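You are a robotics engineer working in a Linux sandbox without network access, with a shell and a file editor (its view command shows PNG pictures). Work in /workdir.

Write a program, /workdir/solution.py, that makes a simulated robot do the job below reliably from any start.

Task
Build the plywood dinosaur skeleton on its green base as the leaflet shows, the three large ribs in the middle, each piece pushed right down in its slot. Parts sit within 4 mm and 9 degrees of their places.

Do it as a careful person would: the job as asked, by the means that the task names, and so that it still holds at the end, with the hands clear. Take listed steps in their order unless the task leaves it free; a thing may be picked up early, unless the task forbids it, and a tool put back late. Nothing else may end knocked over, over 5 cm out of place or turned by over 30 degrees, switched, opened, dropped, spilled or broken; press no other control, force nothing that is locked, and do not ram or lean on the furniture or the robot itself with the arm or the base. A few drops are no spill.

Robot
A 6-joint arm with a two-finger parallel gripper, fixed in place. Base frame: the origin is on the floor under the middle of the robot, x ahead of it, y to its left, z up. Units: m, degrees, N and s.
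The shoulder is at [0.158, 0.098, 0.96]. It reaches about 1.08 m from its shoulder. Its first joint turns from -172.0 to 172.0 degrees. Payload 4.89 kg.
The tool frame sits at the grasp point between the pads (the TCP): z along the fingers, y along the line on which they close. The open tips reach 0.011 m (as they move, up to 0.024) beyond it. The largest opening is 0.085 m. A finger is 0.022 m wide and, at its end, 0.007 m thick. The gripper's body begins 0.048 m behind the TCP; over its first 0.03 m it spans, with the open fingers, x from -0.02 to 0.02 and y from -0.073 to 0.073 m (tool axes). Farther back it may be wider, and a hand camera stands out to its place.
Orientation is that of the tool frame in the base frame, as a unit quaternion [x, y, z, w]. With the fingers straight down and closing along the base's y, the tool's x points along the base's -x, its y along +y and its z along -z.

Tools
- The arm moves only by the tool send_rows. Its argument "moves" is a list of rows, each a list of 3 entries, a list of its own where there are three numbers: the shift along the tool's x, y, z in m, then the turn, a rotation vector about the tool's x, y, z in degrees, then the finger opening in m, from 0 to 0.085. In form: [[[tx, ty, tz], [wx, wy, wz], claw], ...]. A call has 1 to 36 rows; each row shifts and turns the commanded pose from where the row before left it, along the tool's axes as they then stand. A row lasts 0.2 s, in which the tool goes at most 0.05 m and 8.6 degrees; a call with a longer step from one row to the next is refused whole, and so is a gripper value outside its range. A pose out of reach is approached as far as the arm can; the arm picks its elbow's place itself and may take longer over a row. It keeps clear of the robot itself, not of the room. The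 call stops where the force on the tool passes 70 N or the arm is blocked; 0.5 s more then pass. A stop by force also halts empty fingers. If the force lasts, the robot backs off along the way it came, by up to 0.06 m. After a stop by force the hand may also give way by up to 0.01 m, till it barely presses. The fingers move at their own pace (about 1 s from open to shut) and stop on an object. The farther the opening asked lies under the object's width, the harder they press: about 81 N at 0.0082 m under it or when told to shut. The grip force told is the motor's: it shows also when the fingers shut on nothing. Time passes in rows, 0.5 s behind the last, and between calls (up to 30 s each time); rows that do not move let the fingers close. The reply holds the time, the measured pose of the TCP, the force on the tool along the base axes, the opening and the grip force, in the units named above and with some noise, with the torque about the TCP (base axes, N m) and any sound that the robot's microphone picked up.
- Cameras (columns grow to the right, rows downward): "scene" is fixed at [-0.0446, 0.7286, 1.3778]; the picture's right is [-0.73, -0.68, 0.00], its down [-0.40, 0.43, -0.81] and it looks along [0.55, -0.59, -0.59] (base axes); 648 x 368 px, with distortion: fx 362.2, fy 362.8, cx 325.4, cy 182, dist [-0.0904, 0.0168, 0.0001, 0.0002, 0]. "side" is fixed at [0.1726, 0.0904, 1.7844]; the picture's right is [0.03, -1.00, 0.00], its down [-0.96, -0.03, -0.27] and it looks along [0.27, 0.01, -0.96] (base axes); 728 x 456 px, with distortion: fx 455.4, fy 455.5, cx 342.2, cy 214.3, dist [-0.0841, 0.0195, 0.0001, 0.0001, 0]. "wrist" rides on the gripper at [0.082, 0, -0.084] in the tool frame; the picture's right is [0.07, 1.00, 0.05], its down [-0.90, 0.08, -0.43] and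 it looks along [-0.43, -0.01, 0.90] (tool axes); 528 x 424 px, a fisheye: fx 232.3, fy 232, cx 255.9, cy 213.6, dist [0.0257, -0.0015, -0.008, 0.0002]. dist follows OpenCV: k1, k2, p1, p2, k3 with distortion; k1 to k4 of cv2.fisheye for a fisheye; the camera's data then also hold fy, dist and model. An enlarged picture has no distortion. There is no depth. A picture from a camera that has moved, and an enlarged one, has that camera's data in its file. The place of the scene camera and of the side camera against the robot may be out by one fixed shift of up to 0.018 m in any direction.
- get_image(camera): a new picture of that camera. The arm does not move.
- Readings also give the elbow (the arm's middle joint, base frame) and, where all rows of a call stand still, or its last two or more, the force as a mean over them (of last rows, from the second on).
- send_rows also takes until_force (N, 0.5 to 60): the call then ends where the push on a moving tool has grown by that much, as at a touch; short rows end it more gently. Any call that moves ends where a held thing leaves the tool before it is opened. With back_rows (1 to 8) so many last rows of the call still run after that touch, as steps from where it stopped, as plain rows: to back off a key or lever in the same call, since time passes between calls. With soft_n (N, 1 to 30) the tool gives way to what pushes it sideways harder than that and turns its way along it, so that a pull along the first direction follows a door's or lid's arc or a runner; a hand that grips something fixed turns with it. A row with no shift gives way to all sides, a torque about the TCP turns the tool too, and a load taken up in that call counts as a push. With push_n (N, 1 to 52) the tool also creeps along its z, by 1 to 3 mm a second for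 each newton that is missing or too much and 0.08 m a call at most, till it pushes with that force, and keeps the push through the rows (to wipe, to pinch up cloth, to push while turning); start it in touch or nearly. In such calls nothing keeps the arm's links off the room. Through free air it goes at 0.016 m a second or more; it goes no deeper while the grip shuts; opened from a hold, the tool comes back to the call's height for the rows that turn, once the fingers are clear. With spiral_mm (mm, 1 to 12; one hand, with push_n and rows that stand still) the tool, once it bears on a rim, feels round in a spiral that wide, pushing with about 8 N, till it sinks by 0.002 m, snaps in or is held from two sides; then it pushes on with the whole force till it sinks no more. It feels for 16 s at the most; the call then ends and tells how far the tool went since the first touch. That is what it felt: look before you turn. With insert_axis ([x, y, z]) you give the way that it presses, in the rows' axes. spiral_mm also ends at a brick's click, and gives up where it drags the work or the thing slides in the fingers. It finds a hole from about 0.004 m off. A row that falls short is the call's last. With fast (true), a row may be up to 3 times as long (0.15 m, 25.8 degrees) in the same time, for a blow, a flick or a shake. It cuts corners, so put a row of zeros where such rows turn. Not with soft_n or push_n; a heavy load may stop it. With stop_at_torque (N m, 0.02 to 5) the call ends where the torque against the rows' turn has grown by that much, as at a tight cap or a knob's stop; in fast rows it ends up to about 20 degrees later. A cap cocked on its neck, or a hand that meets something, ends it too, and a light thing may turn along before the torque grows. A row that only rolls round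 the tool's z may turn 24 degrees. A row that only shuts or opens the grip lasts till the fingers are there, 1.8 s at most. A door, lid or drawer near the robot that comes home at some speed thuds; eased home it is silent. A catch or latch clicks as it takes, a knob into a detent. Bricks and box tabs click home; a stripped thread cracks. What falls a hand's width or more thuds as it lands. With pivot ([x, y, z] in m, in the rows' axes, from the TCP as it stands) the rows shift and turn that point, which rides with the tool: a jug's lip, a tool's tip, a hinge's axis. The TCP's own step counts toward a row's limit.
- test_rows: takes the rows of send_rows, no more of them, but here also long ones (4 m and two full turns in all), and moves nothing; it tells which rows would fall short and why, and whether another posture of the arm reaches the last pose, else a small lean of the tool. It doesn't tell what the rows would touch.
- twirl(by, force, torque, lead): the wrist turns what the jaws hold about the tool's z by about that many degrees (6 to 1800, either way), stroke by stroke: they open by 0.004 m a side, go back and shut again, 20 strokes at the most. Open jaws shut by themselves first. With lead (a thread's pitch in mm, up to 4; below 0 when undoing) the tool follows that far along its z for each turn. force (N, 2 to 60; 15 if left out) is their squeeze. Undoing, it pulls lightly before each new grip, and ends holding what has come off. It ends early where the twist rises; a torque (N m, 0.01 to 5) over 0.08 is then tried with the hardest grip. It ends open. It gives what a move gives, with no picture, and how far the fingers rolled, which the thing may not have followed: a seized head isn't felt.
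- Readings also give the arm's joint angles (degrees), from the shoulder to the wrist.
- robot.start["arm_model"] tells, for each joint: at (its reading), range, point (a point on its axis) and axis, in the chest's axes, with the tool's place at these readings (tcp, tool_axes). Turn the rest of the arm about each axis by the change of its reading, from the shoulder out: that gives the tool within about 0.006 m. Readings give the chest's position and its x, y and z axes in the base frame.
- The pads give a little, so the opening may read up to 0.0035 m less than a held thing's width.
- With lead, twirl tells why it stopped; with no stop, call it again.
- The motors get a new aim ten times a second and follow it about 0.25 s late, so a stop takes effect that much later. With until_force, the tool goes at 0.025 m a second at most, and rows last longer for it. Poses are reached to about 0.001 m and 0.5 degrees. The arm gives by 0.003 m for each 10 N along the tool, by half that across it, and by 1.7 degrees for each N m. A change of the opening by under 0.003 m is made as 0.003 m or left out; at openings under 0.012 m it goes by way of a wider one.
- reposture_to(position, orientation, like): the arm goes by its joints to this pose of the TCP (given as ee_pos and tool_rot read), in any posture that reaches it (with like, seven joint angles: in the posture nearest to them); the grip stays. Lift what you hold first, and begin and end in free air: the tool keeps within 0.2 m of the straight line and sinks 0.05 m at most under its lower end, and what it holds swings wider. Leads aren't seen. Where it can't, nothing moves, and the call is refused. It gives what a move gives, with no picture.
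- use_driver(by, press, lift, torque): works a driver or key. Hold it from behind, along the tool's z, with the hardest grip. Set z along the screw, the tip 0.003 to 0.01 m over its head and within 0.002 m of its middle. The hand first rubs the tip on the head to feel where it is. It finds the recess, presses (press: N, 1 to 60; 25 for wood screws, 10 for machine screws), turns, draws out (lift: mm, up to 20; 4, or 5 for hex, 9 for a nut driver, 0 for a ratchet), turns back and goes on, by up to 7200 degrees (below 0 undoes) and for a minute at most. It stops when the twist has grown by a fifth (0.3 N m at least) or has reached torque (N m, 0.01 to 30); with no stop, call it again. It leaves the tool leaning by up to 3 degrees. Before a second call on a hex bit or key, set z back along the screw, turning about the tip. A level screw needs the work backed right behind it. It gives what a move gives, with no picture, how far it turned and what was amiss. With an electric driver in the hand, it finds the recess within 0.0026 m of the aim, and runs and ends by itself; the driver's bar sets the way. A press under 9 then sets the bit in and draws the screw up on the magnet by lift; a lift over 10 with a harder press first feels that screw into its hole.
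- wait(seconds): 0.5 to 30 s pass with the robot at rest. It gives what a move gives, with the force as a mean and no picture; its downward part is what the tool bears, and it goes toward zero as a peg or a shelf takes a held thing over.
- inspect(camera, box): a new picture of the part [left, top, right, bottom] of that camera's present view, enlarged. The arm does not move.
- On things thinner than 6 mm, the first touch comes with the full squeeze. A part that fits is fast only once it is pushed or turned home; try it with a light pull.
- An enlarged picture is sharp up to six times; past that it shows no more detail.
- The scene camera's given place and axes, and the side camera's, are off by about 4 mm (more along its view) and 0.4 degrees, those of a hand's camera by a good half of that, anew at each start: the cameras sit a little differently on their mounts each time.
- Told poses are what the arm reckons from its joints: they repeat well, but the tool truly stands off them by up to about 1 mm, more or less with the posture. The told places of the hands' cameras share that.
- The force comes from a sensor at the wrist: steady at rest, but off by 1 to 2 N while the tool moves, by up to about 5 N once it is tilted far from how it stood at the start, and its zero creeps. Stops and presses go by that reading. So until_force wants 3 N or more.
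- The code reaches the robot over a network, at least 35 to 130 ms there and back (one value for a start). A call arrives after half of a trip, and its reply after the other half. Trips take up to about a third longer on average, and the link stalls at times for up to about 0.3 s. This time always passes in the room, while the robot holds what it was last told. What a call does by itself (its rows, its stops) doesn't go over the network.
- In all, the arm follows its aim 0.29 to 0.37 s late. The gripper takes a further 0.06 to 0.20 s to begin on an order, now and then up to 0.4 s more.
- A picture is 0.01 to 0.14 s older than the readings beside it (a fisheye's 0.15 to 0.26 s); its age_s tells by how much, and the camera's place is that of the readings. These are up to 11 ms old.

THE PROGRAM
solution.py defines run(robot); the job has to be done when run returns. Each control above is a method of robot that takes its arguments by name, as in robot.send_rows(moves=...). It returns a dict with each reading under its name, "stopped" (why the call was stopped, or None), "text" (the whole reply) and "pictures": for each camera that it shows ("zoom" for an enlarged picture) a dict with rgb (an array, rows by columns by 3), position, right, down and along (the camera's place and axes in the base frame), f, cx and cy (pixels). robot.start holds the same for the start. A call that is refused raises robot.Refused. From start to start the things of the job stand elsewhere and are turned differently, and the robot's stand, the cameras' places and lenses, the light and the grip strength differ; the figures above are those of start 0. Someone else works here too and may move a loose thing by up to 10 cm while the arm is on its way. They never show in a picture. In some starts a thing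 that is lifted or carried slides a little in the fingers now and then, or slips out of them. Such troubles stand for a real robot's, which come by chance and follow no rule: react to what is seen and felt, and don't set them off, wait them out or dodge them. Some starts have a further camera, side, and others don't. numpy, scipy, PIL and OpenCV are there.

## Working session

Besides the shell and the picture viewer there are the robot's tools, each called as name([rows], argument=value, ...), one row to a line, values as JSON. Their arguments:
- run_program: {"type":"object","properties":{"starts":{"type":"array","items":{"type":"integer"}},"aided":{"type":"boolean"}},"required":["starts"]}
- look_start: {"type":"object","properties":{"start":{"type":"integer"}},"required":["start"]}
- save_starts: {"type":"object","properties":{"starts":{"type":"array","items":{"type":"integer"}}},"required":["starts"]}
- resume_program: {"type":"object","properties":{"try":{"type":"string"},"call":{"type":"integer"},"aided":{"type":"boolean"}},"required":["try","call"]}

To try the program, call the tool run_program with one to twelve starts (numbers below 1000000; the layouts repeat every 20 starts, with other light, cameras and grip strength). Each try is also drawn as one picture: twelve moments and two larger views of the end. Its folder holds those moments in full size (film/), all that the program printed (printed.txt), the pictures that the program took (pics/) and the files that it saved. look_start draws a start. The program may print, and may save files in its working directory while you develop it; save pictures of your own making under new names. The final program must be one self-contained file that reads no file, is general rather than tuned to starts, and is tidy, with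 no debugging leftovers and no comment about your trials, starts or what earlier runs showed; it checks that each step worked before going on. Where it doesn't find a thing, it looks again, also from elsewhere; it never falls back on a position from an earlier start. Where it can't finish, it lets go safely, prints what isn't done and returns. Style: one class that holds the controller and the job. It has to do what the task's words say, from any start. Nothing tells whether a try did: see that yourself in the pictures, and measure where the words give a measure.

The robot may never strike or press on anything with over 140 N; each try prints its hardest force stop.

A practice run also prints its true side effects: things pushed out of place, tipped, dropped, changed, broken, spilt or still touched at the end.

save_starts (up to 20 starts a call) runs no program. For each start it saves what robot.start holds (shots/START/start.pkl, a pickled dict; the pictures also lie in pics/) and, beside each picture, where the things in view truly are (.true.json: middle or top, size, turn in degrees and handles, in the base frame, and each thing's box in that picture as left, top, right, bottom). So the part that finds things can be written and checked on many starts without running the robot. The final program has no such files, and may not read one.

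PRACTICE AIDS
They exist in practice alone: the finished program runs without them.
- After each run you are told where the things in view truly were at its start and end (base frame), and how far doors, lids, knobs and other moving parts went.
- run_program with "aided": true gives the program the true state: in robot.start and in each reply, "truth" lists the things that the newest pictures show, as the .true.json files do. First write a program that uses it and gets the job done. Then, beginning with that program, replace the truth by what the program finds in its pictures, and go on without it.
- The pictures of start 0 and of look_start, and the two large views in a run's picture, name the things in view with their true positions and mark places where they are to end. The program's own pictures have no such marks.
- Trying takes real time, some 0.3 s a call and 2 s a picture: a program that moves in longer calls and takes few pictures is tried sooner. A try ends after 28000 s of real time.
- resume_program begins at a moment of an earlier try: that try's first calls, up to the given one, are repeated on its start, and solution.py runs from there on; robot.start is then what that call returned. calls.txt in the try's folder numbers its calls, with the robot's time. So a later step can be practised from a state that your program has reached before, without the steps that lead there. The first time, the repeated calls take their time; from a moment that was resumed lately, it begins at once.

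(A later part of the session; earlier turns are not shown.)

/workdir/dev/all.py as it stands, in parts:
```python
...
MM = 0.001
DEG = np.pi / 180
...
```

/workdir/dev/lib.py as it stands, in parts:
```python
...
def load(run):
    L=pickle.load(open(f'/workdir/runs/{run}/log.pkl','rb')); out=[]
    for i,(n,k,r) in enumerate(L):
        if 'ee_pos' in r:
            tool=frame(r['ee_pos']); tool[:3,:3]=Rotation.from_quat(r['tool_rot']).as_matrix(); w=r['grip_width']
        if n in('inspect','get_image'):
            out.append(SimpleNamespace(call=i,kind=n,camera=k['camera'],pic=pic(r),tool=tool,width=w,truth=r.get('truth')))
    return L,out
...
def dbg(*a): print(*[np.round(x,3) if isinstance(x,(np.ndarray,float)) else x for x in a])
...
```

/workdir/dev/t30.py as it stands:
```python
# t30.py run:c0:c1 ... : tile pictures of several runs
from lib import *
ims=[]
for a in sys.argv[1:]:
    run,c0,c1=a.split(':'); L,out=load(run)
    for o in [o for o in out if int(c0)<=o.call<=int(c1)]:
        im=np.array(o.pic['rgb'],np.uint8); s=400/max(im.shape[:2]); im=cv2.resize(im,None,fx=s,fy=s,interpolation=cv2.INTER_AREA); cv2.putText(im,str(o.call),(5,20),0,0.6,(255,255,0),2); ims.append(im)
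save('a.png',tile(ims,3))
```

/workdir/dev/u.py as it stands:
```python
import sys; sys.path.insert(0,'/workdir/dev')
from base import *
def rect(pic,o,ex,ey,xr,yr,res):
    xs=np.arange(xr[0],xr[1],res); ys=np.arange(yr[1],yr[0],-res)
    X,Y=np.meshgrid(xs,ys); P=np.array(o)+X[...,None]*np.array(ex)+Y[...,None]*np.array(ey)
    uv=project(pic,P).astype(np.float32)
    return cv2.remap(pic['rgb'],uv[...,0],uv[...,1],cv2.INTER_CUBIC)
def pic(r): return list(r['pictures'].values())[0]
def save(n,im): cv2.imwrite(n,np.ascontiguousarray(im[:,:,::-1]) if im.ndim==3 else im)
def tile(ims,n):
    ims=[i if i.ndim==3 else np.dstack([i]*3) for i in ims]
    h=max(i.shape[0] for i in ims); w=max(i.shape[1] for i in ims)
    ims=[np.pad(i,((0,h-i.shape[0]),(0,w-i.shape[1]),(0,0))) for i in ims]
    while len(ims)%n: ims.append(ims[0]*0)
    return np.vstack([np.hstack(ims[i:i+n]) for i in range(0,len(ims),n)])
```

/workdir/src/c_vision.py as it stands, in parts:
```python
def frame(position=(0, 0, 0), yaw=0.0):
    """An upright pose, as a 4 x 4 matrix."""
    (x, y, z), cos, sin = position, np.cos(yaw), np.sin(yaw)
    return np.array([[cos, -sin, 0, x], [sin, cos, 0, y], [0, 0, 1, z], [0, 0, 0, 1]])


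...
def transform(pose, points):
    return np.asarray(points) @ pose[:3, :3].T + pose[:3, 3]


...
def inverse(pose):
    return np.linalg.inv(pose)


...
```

run_program(starts=[8,3,0,4,5,6], aided=true)

```text
start 8: the program ran to its end; ended at 1926 s after 1535 calls; force stops 0; side effects: none; picture: runs/030_start8/film.png
truly, at the start (base frame, m): small leg frame middle [0.381, 0.687, 0.795], turned 114.0 degrees; large leg frame middle [0.437, 0.713, 0.8], turned 114.0 degrees; large rib middle [0.745, 0.096, 0.788], turned 130.0 degrees; large rib middle [0.809, 0.021, 0.788], turned 130.0 degrees; large rib middle [0.824, 0.098, 0.788], turned 130.0 degrees; small rib middle [0.698, 0.056, 0.778], turned 130.0 degrees; small rib middle [0.762, -0.019, 0.778], turned 130.0 degrees; tail bone middle [0.639, 0.031, 0.761], turned 130.0 degrees; tail bone middle [0.683, -0.021, 0.761], turned 130.0 degrees; tail bone middle [0.727, -0.073, 0.761], turned 130.0 degrees; neck frill middle [0.325, 0.662, 0.78], turned 114.0 degrees; horn piece middle [0.295, 0.579, 0.768], turned 114.0 degrees; dinosaur skull middle [0.515, 0.566, 0.757], turned -85.0 degrees; dinosaur backbone middle [0.398, 0.323, 0.785], turned -47.0 degrees
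truly, at the end (base frame, m): small leg frame middle [0.507, 0.387, 0.793], turned 49.0 degrees; large leg frame middle [0.609, 0.298, 0.799], turned -131.0 degrees; large rib middle [0.541, 0.357, 0.833], turned 49.0 degrees; large rib middle [0.559, 0.343, 0.836], turned -131.0 degrees; large rib middle [0.575, 0.328, 0.837], turned 49.0 degrees; small rib middle [0.525, 0.373, 0.838], turned 49.0 degrees; small rib middle [0.593, 0.313, 0.847], turned 49.0 degrees; tail bone middle [0.631, 0.28, 0.844], turned 49.0 degrees; tail bone middle [0.65, 0.263, 0.833], turned -131.0 degrees; tail bone middle [0.668, 0.247, 0.821], turned -131.0 degrees; neck frill middle [0.488, 0.405, 0.853], turned 49.0 degrees; horn piece middle [0.45, 0.437, 0.873], turned -132.0 degrees; dinosaur skull middle [0.443, 0.444, 0.842], turned -41.0 degrees; dinosaur backbone middle [0.559, 0.342, 0.826], turned -41.0 degrees; skeleton base middle [0.558, 0.342, 0.741], turned -41.0 degrees; leaflet middle [0.768, 0.481, 0.873], turned -56.0 degrees
The small leg frame slipped out of the fingers.
The large leg frame slipped out of the fingers.
The backbone slipped out of the fingers.
The large rib slipped out of the fingers.
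The large rib slipped out of the fingers.
The large rib slipped out of the fingers.
The small rib slipped out of the fingers.
The small rib slipped out of the fingers.
The tail bone slipped out of the fingers.
The tail bone slipped out of the fingers.
The tail bone slipped out of the fingers.
The neck frill slipped out of the fingers.
The skull slipped out of the fingers.
The horn piece slipped out of the fingers.

start 3: the program ran to its end; ended at 1977 s after 1528 calls; force stops 0; side effects: none; picture: runs/030_start3/film.png
truly, at the start (base frame, m): small leg frame middle [0.251, 0.544, 0.791], turned 121.0 degrees; large leg frame middle [0.3, 0.573, 0.796], turned 121.0 degrees; large rib middle [0.693, 0.092, 0.785], turned 137.0 degrees; large rib middle [0.76, 0.03, 0.785], turned 137.0 degrees; large rib middle [0.765, 0.103, 0.785], turned 137.0 degrees; small rib middle [0.654, 0.05, 0.776], turned 137.0 degrees; small rib middle [0.721, -0.012, 0.776], turned 137.0 degrees; tail bone middle [0.603, 0.02, 0.76], turned 137.0 degrees; tail bone middle [0.649, -0.022, 0.76], turned 137.0 degrees; tail bone middle [0.695, -0.065, 0.76], turned 137.0 degrees; neck frill middle [0.202, 0.514, 0.777], turned 121.0 degrees; horn piece middle [0.183, 0.435, 0.766], turned 121.0 degrees; dinosaur skull middle [0.226, 0.333, 0.756], turned -133.0 degrees; dinosaur backbone middle [0.377, 0.114, 0.782], turned -47.0 degrees; backbone holder middle [0.376, 0.115, 0.773], turned -47.0 degrees; rib holder middle [0.707, 0.04, 0.741], turned -43.0 degrees
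truly, at the end (base frame, m): small leg frame middle [0.359, 0.308, 0.79], turned 67.0 degrees; large leg frame middle [0.474, 0.258, 0.795], turned -114.0 degrees; large rib middle [0.397, 0.292, 0.827], turned 66.0 degrees; large rib middle [0.416, 0.283, 0.83], turned 66.0 degrees; large rib middle [0.435, 0.275, 0.831], turned 66.0 degrees; small rib middle [0.378, 0.3, 0.832], turned 66.0 degrees; small rib middle [0.454, 0.266, 0.839], turned 67.0 degrees; tail bone middle [0.498, 0.247, 0.837], turned 66.0 degrees; tail bone middle [0.519, 0.238, 0.826], turned -114.0 degrees; tail bone middle [0.54, 0.229, 0.815], turned 66.0 degrees; neck frill middle [0.336, 0.318, 0.845], turned 67.0 degrees; horn piece middle [0.294, 0.336, 0.864], turned -113.0 degrees; dinosaur skull middle [0.286, 0.34, 0.835], turned -23.0 degrees; dinosaur backbone middle [0.417, 0.283, 0.82], turned -24.0 degrees; skeleton base middle [0.416, 0.283, 0.741], turned -24.0 degrees; backbone holder middle [0.375, 0.115, 0.773], turned -47.0 degrees
The small leg frame slipped out of the fingers.
The large leg frame slipped out of the fingers.
The backbone slipped out of the fingers.
The backbone slipped out of the fingers.
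The backbone slipped out of the fingers.
The large rib slipped out of the fingers.
The large rib slipped out of the fingers.
The large rib slipped out of the fingers.
The small rib slipped out of the fingers.
The small rib slipped out of the fingers.
The tail bone slipped out of the fingers.
The tail bone slipped out of the fingers.
The tail bone slipped out of the fingers.
The neck frill slipped out of the fingers.
The skull slipped out of the fingers.
The horn piece slipped out of the fingers.

start 0: the program ran to its end; ended at 1484 s after 802 calls; force stops 0; side effects: dn horns on the floor; picture: runs/030_start0/film.png
truly, at the start (base frame, m): small leg frame middle [0.291, 0.475, 0.796], turned 118.0 degrees; large leg frame middle [0.341, 0.502, 0.801], turned 118.0 degrees; large rib middle [0.677, -0.018, 0.79], turned 130.0 degrees; large rib middle [0.736, -0.089, 0.79], turned 130.0 degrees; large rib middle [0.751, -0.017, 0.79], turned 130.0 degrees; small rib middle [0.633, -0.055, 0.78], turned 130.0 degrees; small rib middle [0.692, -0.125, 0.78], turned 130.0 degrees; tail bone middle [0.578, -0.078, 0.764], turned 130.0 degrees; tail bone middle [0.618, -0.127, 0.764], turned 130.0 degrees; tail bone middle [0.659, -0.175, 0.764], turned 130.0 degrees; neck frill middle [0.24, 0.448, 0.782], turned 118.0 degrees; horn piece middle [0.218, 0.368, 0.771], turned 118.0 degrees; dinosaur skull middle [0.437, 0.553, 0.76], turned -90.0 degrees; dinosaur backbone middle [0.359, 0.172, 0.786], turned -53.0 degrees; rib holder middle [0.684, -0.072, 0.745], turned -50.0 degrees
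truly, at the end (base frame, m): small leg frame middle [0.453, 0.294, 0.795], turned 42.0 degrees; large leg frame middle [0.538, 0.2, 0.8], turned 42.0 degrees; large rib middle [0.482, 0.263, 0.832], turned 42.0 degrees; large rib middle [0.496, 0.247, 0.835], turned 42.0 degrees; large rib middle [0.51, 0.231, 0.836], turned -138.0 degrees; small rib middle [0.468, 0.278, 0.837], turned 42.0 degrees; small rib middle [0.516, 0.233, 0.756], turned 166.0 degrees; tail bone middle [0.556, 0.18, 0.842], turned 42.0 degrees; tail bone middle [0.571, 0.163, 0.831], turned 41.0 degrees; tail bone middle [0.586, 0.146, 0.82], turned 42.0 degrees; neck frill middle [0.437, 0.313, 0.85], turned 42.0 degrees; horn piece middle [0.432, -0.905, 0.025], turned -61.0 degrees; dinosaur skull middle [0.4, 0.354, 0.84], turned -48.0 degrees; dinosaur backbone middle [0.496, 0.246, 0.825], turned -48.0 degrees; skeleton base middle [0.496, 0.247, 0.745], turned -48.0 degrees; backbone holder middle [0.358, 0.173, 0.777], turned -53.0 degrees
The small leg frame slipped out of the fingers.
The large leg frame slipped out of the fingers.
The backbone slipped out of the fingers.
The large rib slipped out of the fingers.
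The large rib slipped out of the fingers.
The large rib slipped out of the fingers.
The small rib slipped out of the fingers.
The small rib slipped out of the fingers.
FAILED 8 the small rib cannot be reached where it lies
The tail bone slipped out of the fingers.
The tail bone slipped out of the fingers.
The tail bone slipped out of the fingers.
The neck frill slipped out of the fingers.
The skull slipped out of the fingers.
The horn piece slipped out of the fingers.
FAILED 14 the horn piece was not found

start 4: the program ran to its end; ended at 2606 s after 1819 calls; force stops 1, the hardest at 113 N; side effects: dn rib2 on the floor; picture: runs/030_start4/film.png
truly, at the start (base frame, m): small leg frame middle [0.384, 0.408, 0.809], turned 105.0 degrees; large leg frame middle [0.444, 0.424, 0.814], turned 105.0 degrees; large rib middle [0.714, -0.209, 0.802], turned 92.0 degrees; large rib middle [0.717, -0.308, 0.802], turned 92.0 degrees; large rib middle [0.778, -0.257, 0.802], turned 92.0 degrees; small rib middle [0.652, -0.21, 0.792], turned 92.0 degrees; small rib middle [0.654, -0.31, 0.792], turned 92.0 degrees; tail bone middle [0.589, -0.193, 0.775], turned 92.0 degrees; tail bone middle [0.591, -0.262, 0.775], turned 92.0 degrees; tail bone middle [0.593, -0.33, 0.775], turned 92.0 degrees; neck frill middle [0.324, 0.392, 0.794], turned 105.0 degrees; horn piece middle [0.28, 0.314, 0.782], turned 105.0 degrees; dinosaur skull middle [0.604, 0.119, 0.77], turned -75.0 degrees; dinosaur backbone middle [0.383, -0.068, 0.799], turned -78.0 degrees; rib holder middle [0.684, -0.259, 0.754], turned -88.0 degrees; backbone holder middle [0.383, -0.067, 0.789], turned -78.0 degrees
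truly, at the end (base frame, m): small leg frame middle [0.495, 0.136, 0.808], turned 16.0 degrees; large leg frame middle [0.532, 0.004, 0.813], turned -164.0 degrees; large rib middle [0.507, 0.092, 0.848], turned -164.0 degrees; large rib middle [0.513, 0.07, 0.851], turned -164.0 degrees; large rib middle [0.527, 0.261, 0.009], turned 117.0 degrees; small rib middle [0.501, 0.114, 0.853], turned 15.0 degrees; small rib middle [0.526, 0.026, 0.862], turned 16.0 degrees; tail bone middle [0.539, -0.024, 0.859], turned 16.0 degrees; tail bone middle [0.546, -0.048, 0.848], turned -164.0 degrees; tail bone middle [0.553, -0.072, 0.835], turned 16.0 degrees; neck frill middle [0.488, 0.162, 0.868], turned -164.0 degrees; horn piece middle [0.474, 0.211, 0.888], turned 16.0 degrees; dinosaur skull middle [0.471, 0.22, 0.857], turned -74.0 degrees; dinosaur backbone middle [0.513, 0.069, 0.84], turned -74.0 degrees; skeleton base middle [0.513, 0.07, 0.754], turned -74.0 degrees; leaflet middle [0.744, 0.123, 0.882], turned -75.0 degrees
The small leg frame slipped out of the fingers.
The small leg frame slipped out of the fingers.
The large leg frame slipped out of the fingers.
The large leg frame slipped out of the fingers.
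The backbone slipped out of the fingers.
The large rib slipped out of the fingers.
The large rib slipped out of the fingers.
The large rib slipped out of the fingers.
FAILED 6 the large rib was not found
The small rib slipped out of the fingers.
The small rib slipped out of the fingers.
The tail bone slipped out of the fingers.
The tail bone slipped out of the fingers.
The tail bone slipped out of the fingers.
The neck frill slipped out of the fingers.
The skull slipped out of the fingers.
The horn piece slipped out of the fingers.

start 5: the program ran to its end; ended at 2023 s after 1259 calls; force stops 0; side effects: dn rib1 on the floor; picture: runs/030_start5/film.png
truly, at the start (base frame, m): small leg frame middle [0.241, 0.77, 0.801], turned 135.0 degrees; large leg frame middle [0.288, 0.816, 0.807], turned 135.0 degrees; large rib middle [0.718, 0.294, 0.795], turned 135.0 degrees; large rib middle [0.792, 0.221, 0.795], turned 135.0 degrees; large rib middle [0.801, 0.304, 0.795], turned 135.0 degrees; small rib middle [0.673, 0.248, 0.784], turned 135.0 degrees; small rib middle [0.747, 0.175, 0.784], turned 135.0 degrees; tail bone middle [0.614, 0.215, 0.766], turned 135.0 degrees; tail bone middle [0.664, 0.165, 0.766], turned 135.0 degrees; tail bone middle [0.715, 0.115, 0.766], turned 135.0 degrees; neck frill middle [0.195, 0.725, 0.786], turned 135.0 degrees; horn piece middle [0.196, 0.632, 0.773], turned 135.0 degrees; dinosaur skull middle [0.356, 0.861, 0.761], turned -4.0 degrees; dinosaur backbone middle [0.387, 0.339, 0.791], turned -47.0 degrees; leg holder middle [0.218, 0.748, 0.745], turned -45.0 degrees; skeleton base middle [0.487, 0.47, 0.745], turned -56.0 degrees
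truly, at the end (base frame, m): small leg frame middle [0.448, 0.53, 0.8], turned -146.0 degrees; large leg frame middle [0.528, 0.412, 0.806], turned -146.0 degrees; large rib middle [0.475, 0.491, 0.842], turned -145.0 degrees; large rib middle [1.519, -0.485, -0.001], turned 179.0 degrees; large rib middle [0.501, 0.452, 0.847], turned 34.0 degrees; small rib middle [0.461, 0.51, 0.848], turned -145.0 degrees; small rib middle [0.515, 0.432, 0.856], turned 34.0 degrees; tail bone middle [0.545, 0.388, 0.854], turned 34.0 degrees; tail bone middle [0.56, 0.366, 0.842], turned 34.0 degrees; tail bone middle [0.575, 0.344, 0.829], turned -146.0 degrees; neck frill middle [0.432, 0.554, 0.863], turned -146.0 degrees; horn piece middle [0.403, 0.597, 0.884], turned -146.0 degrees; dinosaur skull middle [0.397, 0.605, 0.852], turned -56.0 degrees; dinosaur backbone middle [0.489, 0.47, 0.834], turned -56.0 degrees; skeleton base middle [0.488, 0.471, 0.745], turned -56.0 degrees; leaflet middle [0.661, 0.64, 0.864], turned -45.0 degrees
The small leg frame slipped out of the fingers.
The large leg frame slipped out of the fingers.
The backbone slipped out of the fingers.
The large rib slipped out of the fingers.
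The large rib slipped out of the fingers.
FAILED 5 the large rib was not found
The large rib slipped out of the fingers.
The small rib slipped out of the fingers.
The small rib slipped out of the fingers.
The tail bone slipped out of the fingers.
The tail bone slipped out of the fingers.
The tail bone slipped out of the fingers.
The neck frill slipped out of the fingers.
The skull slipped out of the fingers.
The horn piece slipped out of the fingers.

start 6: the program ran to its end; ended at 2662 s after 1681 calls; force stops 0; side effects: dn rib3 was dropped, not set down; picture: runs/030_start6/film.png
truly, at the start (base frame, m): small leg frame middle [0.615, 0.358, 0.81], turned 94.0 degrees; large leg frame middle [0.675, 0.362, 0.815], turned 94.0 degrees; large rib middle [0.751, -0.286, 0.804], turned 114.0 degrees; large rib middle [0.79, -0.374, 0.804], turned 114.0 degrees; large rib middle [0.826, -0.305, 0.804], turned 114.0 degrees; small rib middle [0.696, -0.31, 0.794], turned 114.0 degrees; small rib middle [0.735, -0.399, 0.794], turned 114.0 degrees; tail bone middle [0.633, -0.319, 0.777], turned 114.0 degrees; tail bone middle [0.66, -0.379, 0.777], turned 114.0 degrees; tail bone middle [0.687, -0.44, 0.777], turned 114.0 degrees; neck frill middle [0.554, 0.354, 0.795], turned 94.0 degrees; horn piece middle [0.498, 0.288, 0.783], turned 94.0 degrees; dinosaur skull middle [0.458, 0.494, 0.772], turned -8.0 degrees; dinosaur backbone middle [0.546, -0.026, 0.8], turned -76.0 degrees; backbone holder middle [0.546, -0.025, 0.79], turned -76.0 degrees; skeleton base middle [0.697, 0.032, 0.757], turned -89.0 degrees
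truly, at the end (base frame, m): small leg frame middle [0.71, 0.148, 0.809], turned 5.0 degrees; large leg frame middle [0.722, 0.016, 0.814], turned -175.0 degrees; large rib middle [0.713, 0.104, 0.848], turned 5.0 degrees; large rib middle [0.715, 0.082, 0.851], turned 5.0 degrees; large rib middle [0.717, 0.06, 0.852], turned -175.0 degrees; small rib middle [0.721, 0.008, 0.768], turned 18.0 degrees; small rib middle [0.72, 0.038, 0.861], turned -175.0 degrees; tail bone middle [0.724, -0.012, 0.859], turned 5.0 degrees; tail bone middle [0.726, -0.036, 0.847], turned -175.0 degrees; tail bone middle [0.728, -0.06, 0.835], turned 5.0 degrees; neck frill middle [0.707, 0.175, 0.867], turned 5.0 degrees; horn piece middle [0.703, 0.224, 0.887], turned -175.0 degrees; dinosaur skull middle [0.702, 0.233, 0.857], turned -85.0 degrees; dinosaur backbone middle [0.716, 0.081, 0.84], turned -85.0 degrees; leaflet middle [0.91, 0.096, 0.888], turned -80.0 degrees; skeleton base middle [0.716, 0.082, 0.757], turned -85.0 degrees
The small leg frame slipped out of the fingers.
The large leg frame slipped out of the fingers.
The backbone slipped out of the fingers.
The large rib slipped out of the fingers.
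The large rib slipped out of the fingers.
The large rib slipped out of the fingers.
The small rib slipped out of the fingers.
FAILED 7 the small rib could not be put in its place
The small rib slipped out of the fingers.
The tail bone slipped out of the fingers.
The tail bone slipped out of the fingers.
The tail bone slipped out of the fingers.
The neck frill slipped out of the fingers.
The skull slipped out of the fingers.
The horn piece slipped out of the fingers.
```

```bash
cd /workdir/dev; grep -n -B14 -A6 SHORT ../runs/030_start4/dbg.txt | grep -v -E "truth|miss|   fit" | cut -c1-330; grep -c SHORT ../runs/030*/dbg.txt; for s in 0 4 5; do grep -E "DROPPED|FAILED" ../runs/030_start$s/dbg.txt | grep -B1 FAILED; done
```

```text
40-   cloud 3092 [0.508, 0.2, 0.77]
41-   poses small leg frame 2.738 [0.946]
42-FOUND small leg frame 0.9459 <453.7 231.9 766.1 | 81.8 44.2 44.4>
44-  plan seat w78 at[ 1 53] l45/46 f4.7 c12
45-  shut 0.0777 0.07795 [0.7, 0.0, 1.0] <-0.1 -0.2 -0.4 | 0.2 -0.1 -0.2> lean 44.92 twist -28.7 28.6
46-   held 0.8462
47-   slid <-0.1 -0.0 0.1 | -0.2 -0.1 0.1>
50:SHORT stopped in row 6: the held thing left the tool; the commanded pose is now the measured one ['mean force: [-0.6, -0.8, 0.84]', 'heard: thud'] <491.2 149.6 828.1 | 86.0 106.3 -25.3> <490.6 149.2 828.0 | 85.9 106.1 -25.5>
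51-SLIPPED small leg frame 88 <490.6 149.2 828.0 | 85.9 106.1 -25.5>
55-   cloud 2952 [0.484, 0.049, 0.776]
56-   poses small leg frame 2.72 [0.94]
--
76-STEP large leg frame 254.9 122
80-  shut 0.0059 0.006221 [0.1, 0.0, 0.7] <0.3 -0.4 0.1 | 0.1 0.1 0.1> lean 0.1631 twist 70.78 -70.6
81-DROPPED 4 129
84-   cloud 1652 [0.439, 0.427, 0.823]
85-   poses large leg frame 0.2518 [0.925]
86-FOUND large leg frame 0.9247 <444.1 425.7 753.0 | -0.0 -0.1 105.0>
88-  shut 0.0059 0.006221 [0.5, -0.5, 0.8] <-0.1 0.1 -0.2 | -0.0 0.1 0.0> lean 0.07573 twist 70.55 -70.5
89:SHORT stopped in row 18: the held thing left the tool; the commanded pose is now the measured one ['mean force: [0.38, -0.82, 0.21]', 'heard: thud, thud'] <532.7 4.2 1016.3 | 24.9 -178.2 0.0> <531.1 4.0 1016.7 | 24.9 -178.3 0.2>
90-SLIPPED large leg frame 146 <531.1 4.0 1016.7 | 24.9 -178.3 0.2>
95-   cloud 4799 [0.557, -0.051, 0.769]
../runs/030_start0/dbg.txt:0
../runs/030_start3/dbg.txt:1
../runs/030_start4/dbg.txt:2
../runs/030_start5/dbg.txt:0
../runs/030_start6/dbg.txt:0
../runs/030_start8/dbg.txt:0
DROPPED 15 521
FAILED the small rib cannot be reached where it lies 533
--
DROPPED 6 724
FAILED the horn piece was not found 796
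DROPPED 8 744
FAILED the large rib was not found 984
DROPPED 5 383
FAILED the large rib was not found 449
```

```bash
cd /workdir/dev; python3 - <<'E'
from lib import *
L,out=load('030_start4')
for i,(n,k,r) in enumerate(L):
    if n=='send_rows' and r['stopped'] and 'changed by' not in r['stopped'] and 'left the' not in r['stopped']:
        print(i,r['stopped'],{a:b for a,b in k.items() if a!='moves'})
        for j in [j for j in range(max(i-300,0),i+8) if L[j][0]!='test_rows'][-16:]:
            n,k,r=L[j]
            if 'ee_pos' in r: print('  ',j,len(k['moves']),k.get('until_force'),r['time'],r['ee_pos'],r['force'],r['grip_width'],r['joint angles'],(r['stopped'] or '')[:70])
            else: print('  ',j,n)
for run,c,name in(('030_start0',724,'horn piece'),('030_start4',744,'large rib'),('030_start5',383,'large rib')):
    L,out=load(run)
    for j in range(c-2,c+2):
        n,k,r=L[j]
        if 'ee_pos' in r: print(run,j,r['time'],r['ee_pos'],r['grip_width'],[l for l in r['text'].split('\n') if 'heard' in l])
E
sed -n '/DROPPED 8 744/,/FAILED/p' ../runs/030_start4/dbg.txt | grep -v -E "   fit|poses|cloud" | cut -c1-170
```

```text
1706 stopped in row 5: the force on the tool passed its limit at 113 N (the readings are from after the stop); the commanded pose is now the measured one {'until_force': 5}
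   1698 5 None 2387.0 [0.5579, 0.2671, 0.8017] [1.2, -0.6, -0.4] 0.0488 [14.5, 26.8, 0.0, 112.0, 138.5, 89.9, 104.2] 
   1699 19 None 2391.6 [0.3656, 0.1121, 0.9542] [1.3, -0.4, -0.2] 0.0488 [-4.1, -22.5, 0.0, 136.0, 113.4, 90.1, 9.3] 
   1700 inspect
   1701 7 None 2394.1 [0.3649, 0.1112, 0.7822] [0.9, -0.4, 0.1] 0.0488 [-4.0, 5.3, 0.0, 151.0, 156.2, 90.4, 9.0] 
   1702 inspect
   1703 3 None 2395.7 [0.3652, 0.1112, 0.7747] [1.3, -0.3, 0.1] 0.0488 [-4.0, 7.1, 0.0, 151.3, 158.3, 90.4, 9.0] 
   1704 3 None 2397.1 [0.3651, 0.1121, 0.7747] [1.4, -0.4, -0.2] 0.0488 [-3.8, 7.2, 0.0, 151.3, 158.4, 90.4, 9.2] 
   1705 inspect
   1706 6 5 2398.7 [0.3659, 0.1124, 0.772] [2.0, 0.4, 0.7] 0.0488 [-3.8, 8.0, 0.0, 151.2, 159.1, 90.4, 9.2] stopped in row 5: the force on the tool passed its limit at 113 N (the
   1707 inspect
   1708 inspect
   1709 2 None 2400.3 [0.3657, 0.1123, 0.7718] [1.3, 0.0, 0.5] 0.0576 [-3.8, 8.1, 0.0, 151.3, 159.3, 90.4, 9.1] 
   1710 3 None 2401.7 [0.3651, 0.1123, 0.8065] [1.1, -0.3, -0.4] 0.0576 [-3.8, -0.5, 0.0, 149.7, 149.1, 90.4, 9.1] 
   1711 23 None 2407.1 [0.3537, 0.1541, 0.9389] [1.1, -0.5, 0.3] 0.0851 [3.9, -19.9, 0.0, 137.0, 116.9, 90.1, 126.9] 
   1712 get_image
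   1713 20 None 2412.0 [0.341, 0.1196, 0.9387] [0.9, 0.1, 0.6] 0.0851 [-3.0, -25.6, 0.0, 140.2, 115.0, 90.0, -0.1] 
030_start0 722 1277.2 [0.2173, 0.3681, 0.8199] 0.0455 []
030_start0 723 1279.8 [0.2958, 0.3596, 0.9527] 0.0661 ['heard: thud']
030_start0 724 1284.1 [0.2905, 0.3986, 0.9185] 0.0853 ['heard: thud, thud']
030_start4 742 1216.8 [0.7789, -0.2572, 0.8914] 0.0143 []
030_start4 743 1219.8 [0.6284, -0.0789, 1.0279] 0.0348 ['heard: thud']
030_start4 744 1225.4 [0.6588, -0.053, 0.9303] 0.0851 []
030_start5 381 606.1 [0.7918, 0.2214, 0.8852] 0.0152 []
030_start5 382 608.5 [0.6905, 0.305, 1.0249] 0.035 ['heard: thud']
030_start5 383 613.3 [0.7192, 0.2768, 0.9239] 0.0851 ['heard: thud, thud']
DROPPED 8 744
FOUND large rib 0.9475 <628.2 -119.3 749.9 | -90.1 -0.7 0.4>
      truth [-0.67, 0.773, 0.018] 90 90.1
  plan flat w9 at[32  8] l0/0 f5.8 c19
  shut 0.0099 0.00878 [0.6, -0.4, 0.2] <0.2 -0.7 0.1 | -0.2 0.0 0.1> lean 0.1996 twist -86.42 86.5
   held 0.8611
   slid <0.8 -0.1 0.1 | 0.1 0.1 0.1>
      truth [-0.366, 0.368, 1.392] 90 89.93
   held 0.9
   slid <0.3 -0.2 0.1 | -0.0 0.1 0.1>
      truth [-0.367, 1.129, 1.702] 90 89.81
   miss [0.532, -0.459, -0.0]
  in (0, 0) <0.7 -0.2 -0.3 | 0.1 0.3 0.0> [0.1, -0.1, 0.7]
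   pushed 0.8462 0.8538
FOUND large rib 0.9401 <347.5 140.0 749.6 | -84.8 -36.1 36.1>
      truth [-0.695, 0.463, 1.05] 90 90.17
  plan up w10 at[36 35] l36/54 f5.3 c16
  shut 0.0103 0.01037 [0.6, -1.3, 2.1] <0.8 -0.0 -0.6 | -0.3 -0.0 0.1> lean 36.17 twist -76.84 76.9
   held 0.8333
   slid <0.4 0.0 -0.5 | 0.3 0.2 0.2>
      truth [-0.159, 1.404, -0.123] 0 0.1177
   held 0.7848
   slid <0.0 0.1 0.3 | -0.0 0.0 0.1>
      truth [-0.359, 0.976, 0.623] 0 0.1047
   miss [-0.218, -0.425, 0.0]
  in (0, 0) <-0.5 0.4 0.0 | 0.0 0.1 -0.0> [0.1, -0.2, 2.0]
   pushed 0.7475 0.7374
FAILED the large rib was not found 984
```

```bash
cd /workdir/dev; python3 - <<'E'
from lib import *
L,out=load('030_start4')
for j in [j for j in range(860,935) if L[j][0]!='test_rows'][-22:]:
    n,k,r=L[j]
    t=[(t['centre'],t['yaw'],t.get('tilt')) for t in r.get('truth') or [] if 'large rib' in t['name'] and t['centre'][2]<0.84]
    if 'ee_pos' in r: print('  ',j,len(k['moves']),r['time'],r['ee_pos'],r['force'],r['grip_width'],[l for l in r['text'].split('\n') if 'heard' in l])
    else: print('  ',j,n,t)
E
python3 t30.py 030_start4:917:928; grep -h -A14 "plan up" ../runs/0{24,25,30}*/dbg.txt | grep -E "plan up|FOUND|   fit .* 1 0" | cut -c1-100 | paste - - | head -30
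```

```text
   913 get_image [([0.527, 0.261, 0.009], 117.0, 90)]
   914 20 1376.2 [0.3121, 0.1727, 0.9311] [0.3, -0.3, 0.3] 0.0851 []
   915 get_image [([0.527, 0.261, 0.009], 117.0, 90)]
   916 20 1381.1 [0.3265, 0.2102, 0.9312] [0.4, 0.0, -0.1] 0.0851 []
   917 get_image [([0.527, 0.261, 0.009], 117.0, 90)]
   918 12 1386.2 [0.5384, 0.0993, 0.9321] [0.8, 0.1, -0.1] 0.0851 []
   919 get_image [([0.527, 0.261, 0.009], 117.0, 90)]
   920 20 1391.1 [0.4734, 0.0753, 0.9318] [1.2, 0.2, -0.1] 0.0851 []
   921 get_image [([0.527, 0.261, 0.009], 117.0, 90)]
   922 20 1396.0 [0.5278, 0.0319, 0.9312] [0.6, -0.4, 0.5] 0.0851 []
   923 get_image [([0.527, 0.261, 0.009], 117.0, 90)]
   924 12 1401.1 [0.6718, 0.1158, 0.9721] [0.5, 0.1, -0.1] 0.0851 []
   925 inspect [([0.527, 0.261, 0.009], 117.0, 90)]
   926 20 1406.0 [0.6118, 0.1481, 0.9321] [0.8, 0.0, 0.1] 0.0851 []
   927 inspect [([0.527, 0.261, 0.009], 117.0, 90)]
   928 21 1411.1 [0.6709, 0.1843, 0.9815] [0.5, -0.1, 0.3] 0.0851 []
   929 inspect [([0.527, 0.261, 0.009], 117.0, 90)]
   930 12 1417.4 [0.4694, 0.4057, 0.9317] [1.1, -0.2, 0.1] 0.0851 []
   931 get_image [([0.527, 0.261, 0.009], 117.0, 90)]
   932 20 1422.3 [0.4328, 0.3475, 0.9317] [1.3, 0.1, 0.0] 0.0851 []
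   933 get_image [([0.527, 0.261, 0.009], 117.0, 90)]
   934 20 1427.2 [0.5021, 0.3444, 0.9315] [0.3, 0.2, 0.2] 0.0851 []
  plan up w9 at[-33  27] l54/36 f5.2 c16	   fit large rib 1 0.9823 <-0.5 -1.0 0.2 | -0.1 0.0 -0.1>
  plan up w20 at[14 21] l0/0 f0.7 c2	  plan up w11 at[-37  31] l36/54 f4.9 c15
   fit large rib 1 0.9826 <-0.4 0.9 0.6 | 0.0 0.0 0.3>	  plan up w65 at[ 0 22] l36/54 f4.0 c14
   fit small rib 1 0.9606 <0.5 0.5 -0.0 | -0.9 0.0 0.3>	  plan up w72 at[-10  39] l54/36 f4.2 c14
   fit skull 1 0.9788 <-0.3 0.6 0.5 | 0.1 -0.0 -0.1>	  plan up w9 at[32 27] l40/54 f3.1 c14
   fit large rib 1 0.9818 <-0.1 -0.6 0.7 | -0.9 -0.0 2.3>	  plan up w9 at[-32  27] l36/54 f5.1 c15
   fit large rib 1 0.9826 <0.0 -0.5 0.6 | 0.2 -0.0 -0.2>	  plan up w6 at[-5 20] l0/0 f0.2 c3
   fit tail bone 1 0.9653 <-0.9 0.2 0.8 | 0.0 0.1 -0.4>	  plan up w63 at[-9 35] l7/36 f4.4 c10
   fit skull 1 0.9785 <0.3 -0.0 0.5 | -0.1 -0.2 0.1>	  plan up w76 at[ 0 29] l45/45 f4.0 c14
   fit large rib 1 0.9818 <0.1 0.4 0.6 | -0.3 0.0 0.2>	  plan up w20 at[14 21] l0/0 f0.7 c1
   fit skull 1 0.9775 <-0.4 -0.2 0.6 | -0.0 -0.1 -0.0>	  plan up w76 at[ 0 29] l36/54 f4.0 c14
   fit large rib 1 0.9811 <-0.1 -0.1 0.1 | 0.1 0.0 0.1>	  plan up w76 at[ 0 29] l17/45 f1.0 c8
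   fit large rib 1 0.9816 <-0.5 0.0 0.3 | 0.8 0.1 0.1>	  plan up w71 at[-10  34] l45/45 f4.9 c15
   fit skull 1 0.9741 <-0.2 0.5 0.8 | -0.0 0.0 -0.3>	  plan up w9 at[33 26] l36/54 f5.2 c15
   fit large rib 1 0.9818 <0.1 0.5 0.1 | -0.4 -0.1 -0.1>	  plan up w59 at[ 0 20] l36/54 f4.0 c15
   fit small rib 1 0.9809 <-0.0 0.9 0.3 | 0.2 -0.2 0.1>	  plan up w65 at[-9 36] l54/36 f4.4 c14
   fit skull 1 0.978 <0.6 -0.2 -0.1 | 0.0 -0.1 0.1>	  plan up w19 at[-5 34] l0/0 f0.4 c1
   fit skull 1 0.9784 <0.9 -0.5 0.7 | 0.0 -0.2 -0.1>	  plan up w10 at[36 35] l36/54 f5.3 c16
   fit large rib 1 0.01761 <-0.6 0.1 -0.4 | -0.1 0.7 -0.5>	  plan up w71 at[-10  39] l54/36 f4.3 c15
   fit skull 1 0.9786 <0.4 -0.3 0.7 | 0.0 -0.2 -0.2>	  plan up w74 at[-11  40] l53/36 f4.2 c14
   fit skull 1 0.9785 <0.7 -0.2 0.1 | -0.0 -0.1 -0.3>	  plan up w10 at[-35  34] l45/45 f5.3 c15
FOUND large rib 0.9513 <567.1 175.8 753.3 | -15.6 119.4 -119.1>	  plan up w10 at[-35  29] l36/54 f5.0 c15
   fit large rib 1 0.9818 <-0.1 -0.1 0.7 | -0.3 0.1 -0.1>	  plan up w10 at[36 30] l49/54 f5.1 c18
   fit large rib 1 0.9815 <0.6 0.4 0.6 | 0.1 -0.1 -0.6>	  plan up w10 at[36 30] l36/54 f5.1 c16
   fit large rib 1 0.9818 <1.2 -0.7 0.2 | -0.5 -0.0 0.3>	  plan up w6 at[-9 14] l53/45 f0.4 c12
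   fit tail bone 1 0.9702 <-0.2 -0.5 0.7 | 0.1 0.0 -0.0>	  plan up w70 at[-10  38] l54/36 f4.3 c14
   fit skull 1 0.9785 <-0.4 -0.5 0.4 | 0.0 -0.1 -0.2>	
```

View /workdir/dev/a.png

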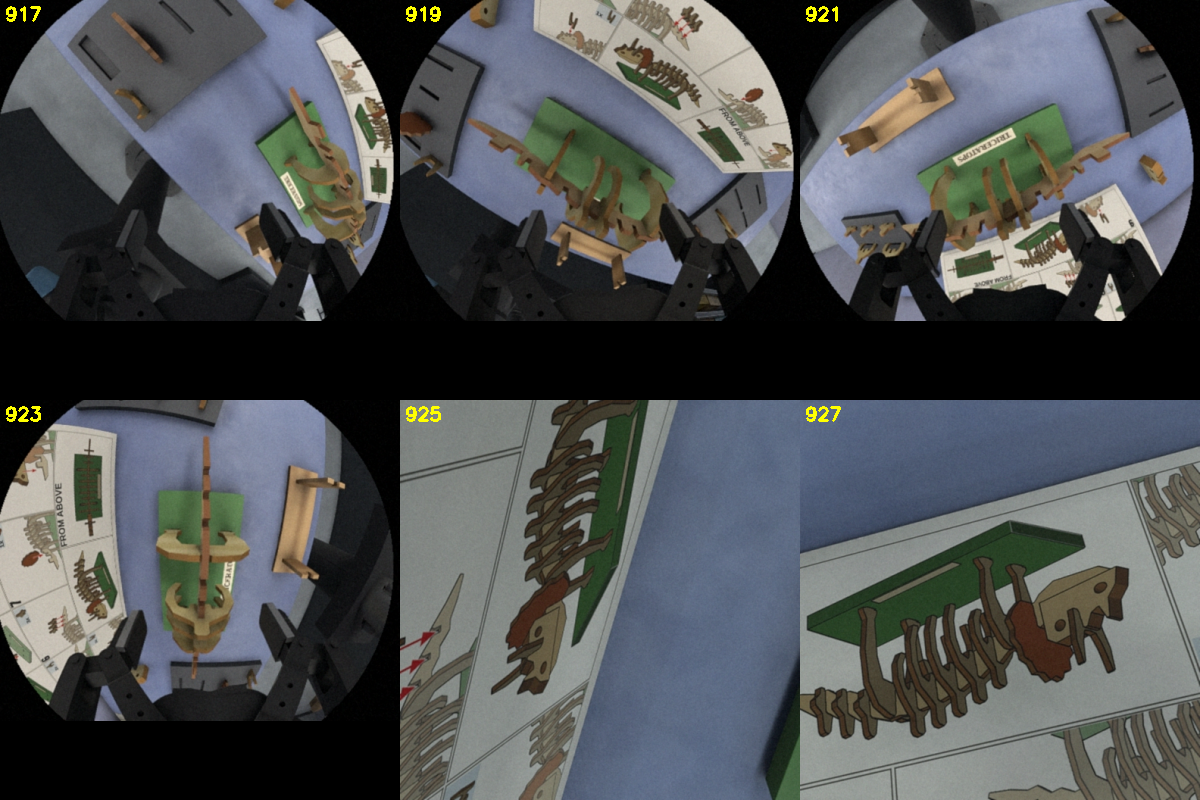

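```bash
cd /workdir/dev; python3 - <<'E'
from lib import *
import os
n=0
for d in sorted(glob.glob('../runs/0[123]*')):
    if not os.path.exists(d+'/dbg.txt'): continue
    T=open(d+'/dbg.txt').read(); l=T.split('\n')
    if not any(x.startswith('base') for x in l): continue
    n+=sum(x.startswith('  in (0, 0)') for x in l)
    for i,x in enumerate(l):
        if x.startswith('SLIPPED') and '<' in x:
            b=[float(v) for v in next(y for y in l if y.startswith('base')).split('<')[1].split('>')[0].replace('|','').split()]
            p=np.array([float(v) for v in x.split('<')[1].split()[:3]])*MM
            print(d[8:],x.split('<')[0],(transform(inverse(frame(np.array(b[:3])*MM,b[5]*DEG)),p)*1000).round(),l[i-1][6:24])
print('carries',n)
E
```

```text
013_start11 SLIPPED 361.6 223  [-82. 138.  67.]  True 0 0.01714 24
013_start12 SLIPPED 92.4 53  [198.  13. 238.]  True 0.0055 0.005
013_start13 SLIPPED 142 87  [-261.  -25.  263.]  True 0.0147 0.014
016_start0 SLIPPED large rib 302  [-408.   80.  248.] stopped in row 4: 
016_start13 SLIPPED skull 244  [173.  61. 223.] stopped in row 5: 
021_start24 SLIPPED small leg frame 44  [271.  21. 258.] stopped in row 7: 
021_start24 SLIPPED large rib 109  [-290. -107.  261.] stopped in row 5: 
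021_start24 SLIPPED large rib 160  [-386. -166.  269.] stopped in row 4: 
022_start35 SLIPPED tail bone 174  [-102.    0.  214.] stopped in row 13:
022_start35 SLIPPED neck frill 260  [ 98.   1. 261.] stopped in row 23:
023_start35 SLIPPED small leg frame 124  [268.  79. 266.] stopped in row 8: 
030_start3 SLIPPED backbone 361  [186.  25.  54.] stopped in row 5: 
030_start3 SLIPPED backbone 771  [-199.  186.   34.] s [0.203, -0.242, 
030_start4 SLIPPED small leg frame 88  [83. -0. 82.] stopped in row 6: 
030_start4 SLIPPED large leg frame 146  [-67.   1. 270.] stopped in row 18:
carries 551
```

```bash
cd /workdir && ls && wc -l src/*.py && cat src/a_head.py src/b_kit.py
```

```text
__pycache__
dev
pics
runs
shots
solution.py
src
start0
   34 src/a_head.py
   89 src/b_kit.py
  409 src/c_vision.py
  226 src/d_search.py
  184 src/e_grips.py
  216 src/m_control.py
  215 src/n_find.py
  356 src/p_job.py
 1729 total
"""Builds the plywood dinosaur skeleton on its green base, in the leaflet's order.

Every piece of the kit is a flat outline with a thickness. These outlines are fitted to the
edges in the hand camera's pictures: in the holder before a piece is gripped, in the fingers
before it is put in, and in the skeleton afterwards.
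"""
from contextlib import suppress
from itertools import islice, product
from types import SimpleNamespace

import cv2
import numpy as np
from scipy import fft, ndimage
from scipy.spatial import cKDTree
from scipy.spatial.transform import Rotation

MM = 0.001
DEG = np.pi / 180
UP = np.array([0.0, 0.0, 1.0])
CUBE = np.array(list(product((False, True), repeat=3)))
OPEN = 0.085
APPROACH = 0.035
FOLDED_ARM = 0.175
MOST_LEAN = 57 * DEG

# How far a fit may move a thing: mm along x, y, z, then degrees about them.
ON_TABLE = (2, 2, 0.1, 0.02, 0.02, 1)
IN_HOLDER = (1, 1, 0.2, 1, 1, 1)
IN_SLOT = (0.5, 0.5, 3, 2, 2, 1)

# Where a slot is felt for, in mm along and across the piece from where it is seen.
PROBES = ((0, 0), (0, 0), (0, 1.2), (0, -1.2), (1.5, 0), (-1.5, 0), (0, 2.4), (0, -2.4),
          (2, 1.2), (2, -1.2), (-2, 1.2), (-2, -1.2), (4, 0), (-4, 0))

# The kit's drawing in mm, as pairs x, z. Its true size is measured by the camera.
# Symmetrical pieces are given by their right half.
HALF_OUTLINES = {
    "small leg frame": """0,77 13,75 21,57.5 22,23.3 15,15.3 15,11 20,11 20,2 21.6,0 32.5,0
        34.2,2.3 34.2,11 40,11 40,15.4 32.3,24.3 38.2,54.7 34.2,83.2 21.2,103.2 12.6,109 5.2,109
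        3.25,106 3.25,95""",
    "large leg frame": """0,88.1 21.8,86 30,62.5 30.8,23.3 26.6,15.5 26.6,11 30.8,11 30.8,2.3 32.5,0
        43.5,0 45,2.2 45,11 51,11 51,15.4 45.1,24.2 51,60.5 47,94.2 32,114.1 12,120 5.2,120
        3.25,117 3.25,106""",
    "large rib": """3.25,62 3.25,51 5.2,48 10.7,48 12.9,57.8 24.8,54 30,38.5 30,19.6 24,0 32,0
        40,18.5 40,43.3 28.8,65 7,80 7,94 4,97""",
    "small rib": """3.25,42 3.25,31 5.2,28 10.8,28 12.9,37.5 19.3,33.8 21.1,26.2 21.1,13.6 14.3,0
        23,0 31,12.8 31,29.7 22.4,45 7,60 7,74 4,77""",
    "tail bone": "3.25,14 3.25,3 5.2,0 12,0 13.1,8.1 21,14 21,20 9,26 6,41.1 3.1,44",
    "neck frill": """3.25,14 3.25,3 5.2,0 22,0 36,12 45.7,25 41,34.7 43.7,45.7 35.8,52.7 34.2,63.6
        24.4,66.7 19,76 8.6,74.3 0,80""",
    "horn piece": "9.5,11 9.5,3 11.6,0 17.8,0 20,17.2 24,34.8 22,57 19,57 14,35.2 8,22",
}
OUTLINES = {
    "skull": """-44,0 44,0 38,17.2 27,27 23.1,46.2 20,46.2 15,31 6.2,34.3 -0.8,45.1 -4,45.4
        -5.75,43 -5.75,36 -12.25,36 -12.25,43 -14,45.8 -36,47 -44,40""",
    "backbone": """-190,4 -188,0 -166,6 -147.5,14 -136.5,14 -124,26 -112.5,26 -100,35 -88,35
        -71.2,45 -69.25,48 -69.25,59 -62.75,59 -62.75,48 -60.8,45 -49.5,49 -38.5,49 -22,50 5.5,49
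        16.5,46 27.5,46 38.5,41 49.5,41 60.8,34 62.75,37 62.75,48 69.25,48 69.25,37 71.2,34
        86.5,26 97.5,26 104,20 122,13 172,20 188,32 140,32 140,53 122,53 122,32 104,32 102,52
        97.2,54 95.25,51 95.25,40 88.75,40 88.75,51 86.8,54 71.5,62 60.5,62 49.2,69 47.25,66
        47.25,55 40.75,55 40.75,66 38.8,69 27.2,74 25.25,71 25.25,60 18.75,60 18.75,71 16.8,74
        5.2,77 3.25,74 3.25,63 -3.25,63 -3.25,74 -5.2,77 -16.8,78 -18.75,75 -18.75,64 -25.25,64
        -25.25,75 -27.2,78 -38.8,77 -40.75,74 -40.75,63 -47.25,63 -47.25,74 -49.2,77 -60.5,73
        -71.5,73 -88.8,63 -90.75,60 -90.75,49 -97.25,49 -97.25,60 -99.2,63 -112.8,50 -114.75,47
        -114.75,38 -121.25,38 -121.25,47 -123.2,50 -136.8,38 -138.75,35 -138.75,26 -145.25,26
        -145.25,35 -147.2,38 -168,20""",
}

BASE = (250, 120, 16)
PLY, SKULL_THICKNESS = 6, 18.5

# How the kit is laid out: boxes of each holder (size, place, tint), then its pieces (kind, place).
HOLDERS = {
    "rib holder": (
        [((200, 230, 16), (0, 0, 0), "black")],
        [("large rib", (-48, 30, 6)), ("large rib", (48, 30, 6)), ("large rib", (0, 90, 6)),
         ("small rib", (-48, -30, 6)), ("small rib", (48, -30, 6)), ("tail bone", (-66, -90, 6)),
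         ("tail bone", (0, -90, 6)), ("tail bone", (66, -90, 6))]),
    "leg holder": (
        [((200, 230, 16), (0, 0, 0), "black")],
        [("small leg frame", (0, 30, 6)), ("large leg frame", (0, 90, 6)),
         ("neck frill", (0, -30, 6)), ("horn piece", (62, -90, 6))]),
    "backbone holder": (
        [((180, 56, 8), (0, 0, 0), "wood"), ((6, 36, 75), (66, 0, 8), "wood"),
         ((6, 36, 75), (-66, 0, 8), "wood")],
        [("backbone", (0, 0, 12))]),
    "table": ([], [("skull", (0, 0, 0))]),
}

# The leaflet's steps: the piece, its x and z on the base, and its turn in degrees.
STEPS = (
    ("small leg frame", 66, 5, 90),
    ("large leg frame", -66, 5, 90),
    ("backbone", 0, 52, 0),
    ("large rib", 22, 50, 90),
    ("large rib", 0, 53, 90),
    ("large rib", -22, 54, 90),
    ("small rib", 44, 65, 90),
    ("small rib", -44, 73, 90),
    ("tail bone", -94, 87, 90),
    ("tail bone", -118, 76, 90),
    ("tail bone", -142, 64, 90),
    ("neck frill", 92, 78, 90),
    ("skull", 149.8, 84, 0),
    ("horn piece", 140.8, 109, 90),
)

# For each piece: x, z of the finger tips on it, its width if it is taken by its edges and not
# by its faces, and how far it slides from the first possible touch down into its seat.
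GRIPS = {
    "small leg frame": ((0, 83), None, 11),
    "large leg frame": ((0, 94), None, 11),
    "backbone": ((0, 51), None, 28),
    "large rib": ((0, 81.5), 14, 28),
    "small rib": ((0, 61.5), 14, 28),
    "tail bone": ((0, 12.5), 42, 28),
    "neck frill": ((0, 54), None, 28),
    "skull": ((-18, 15), None, 21),
    "horn piece": ((0, 26), 48, 22),
}

# The leaflet's stand seen from its side, in widths of the leaflet.
LEAFLET = ((0, 0), (0.47, 0), (0.31, 0.64))
```

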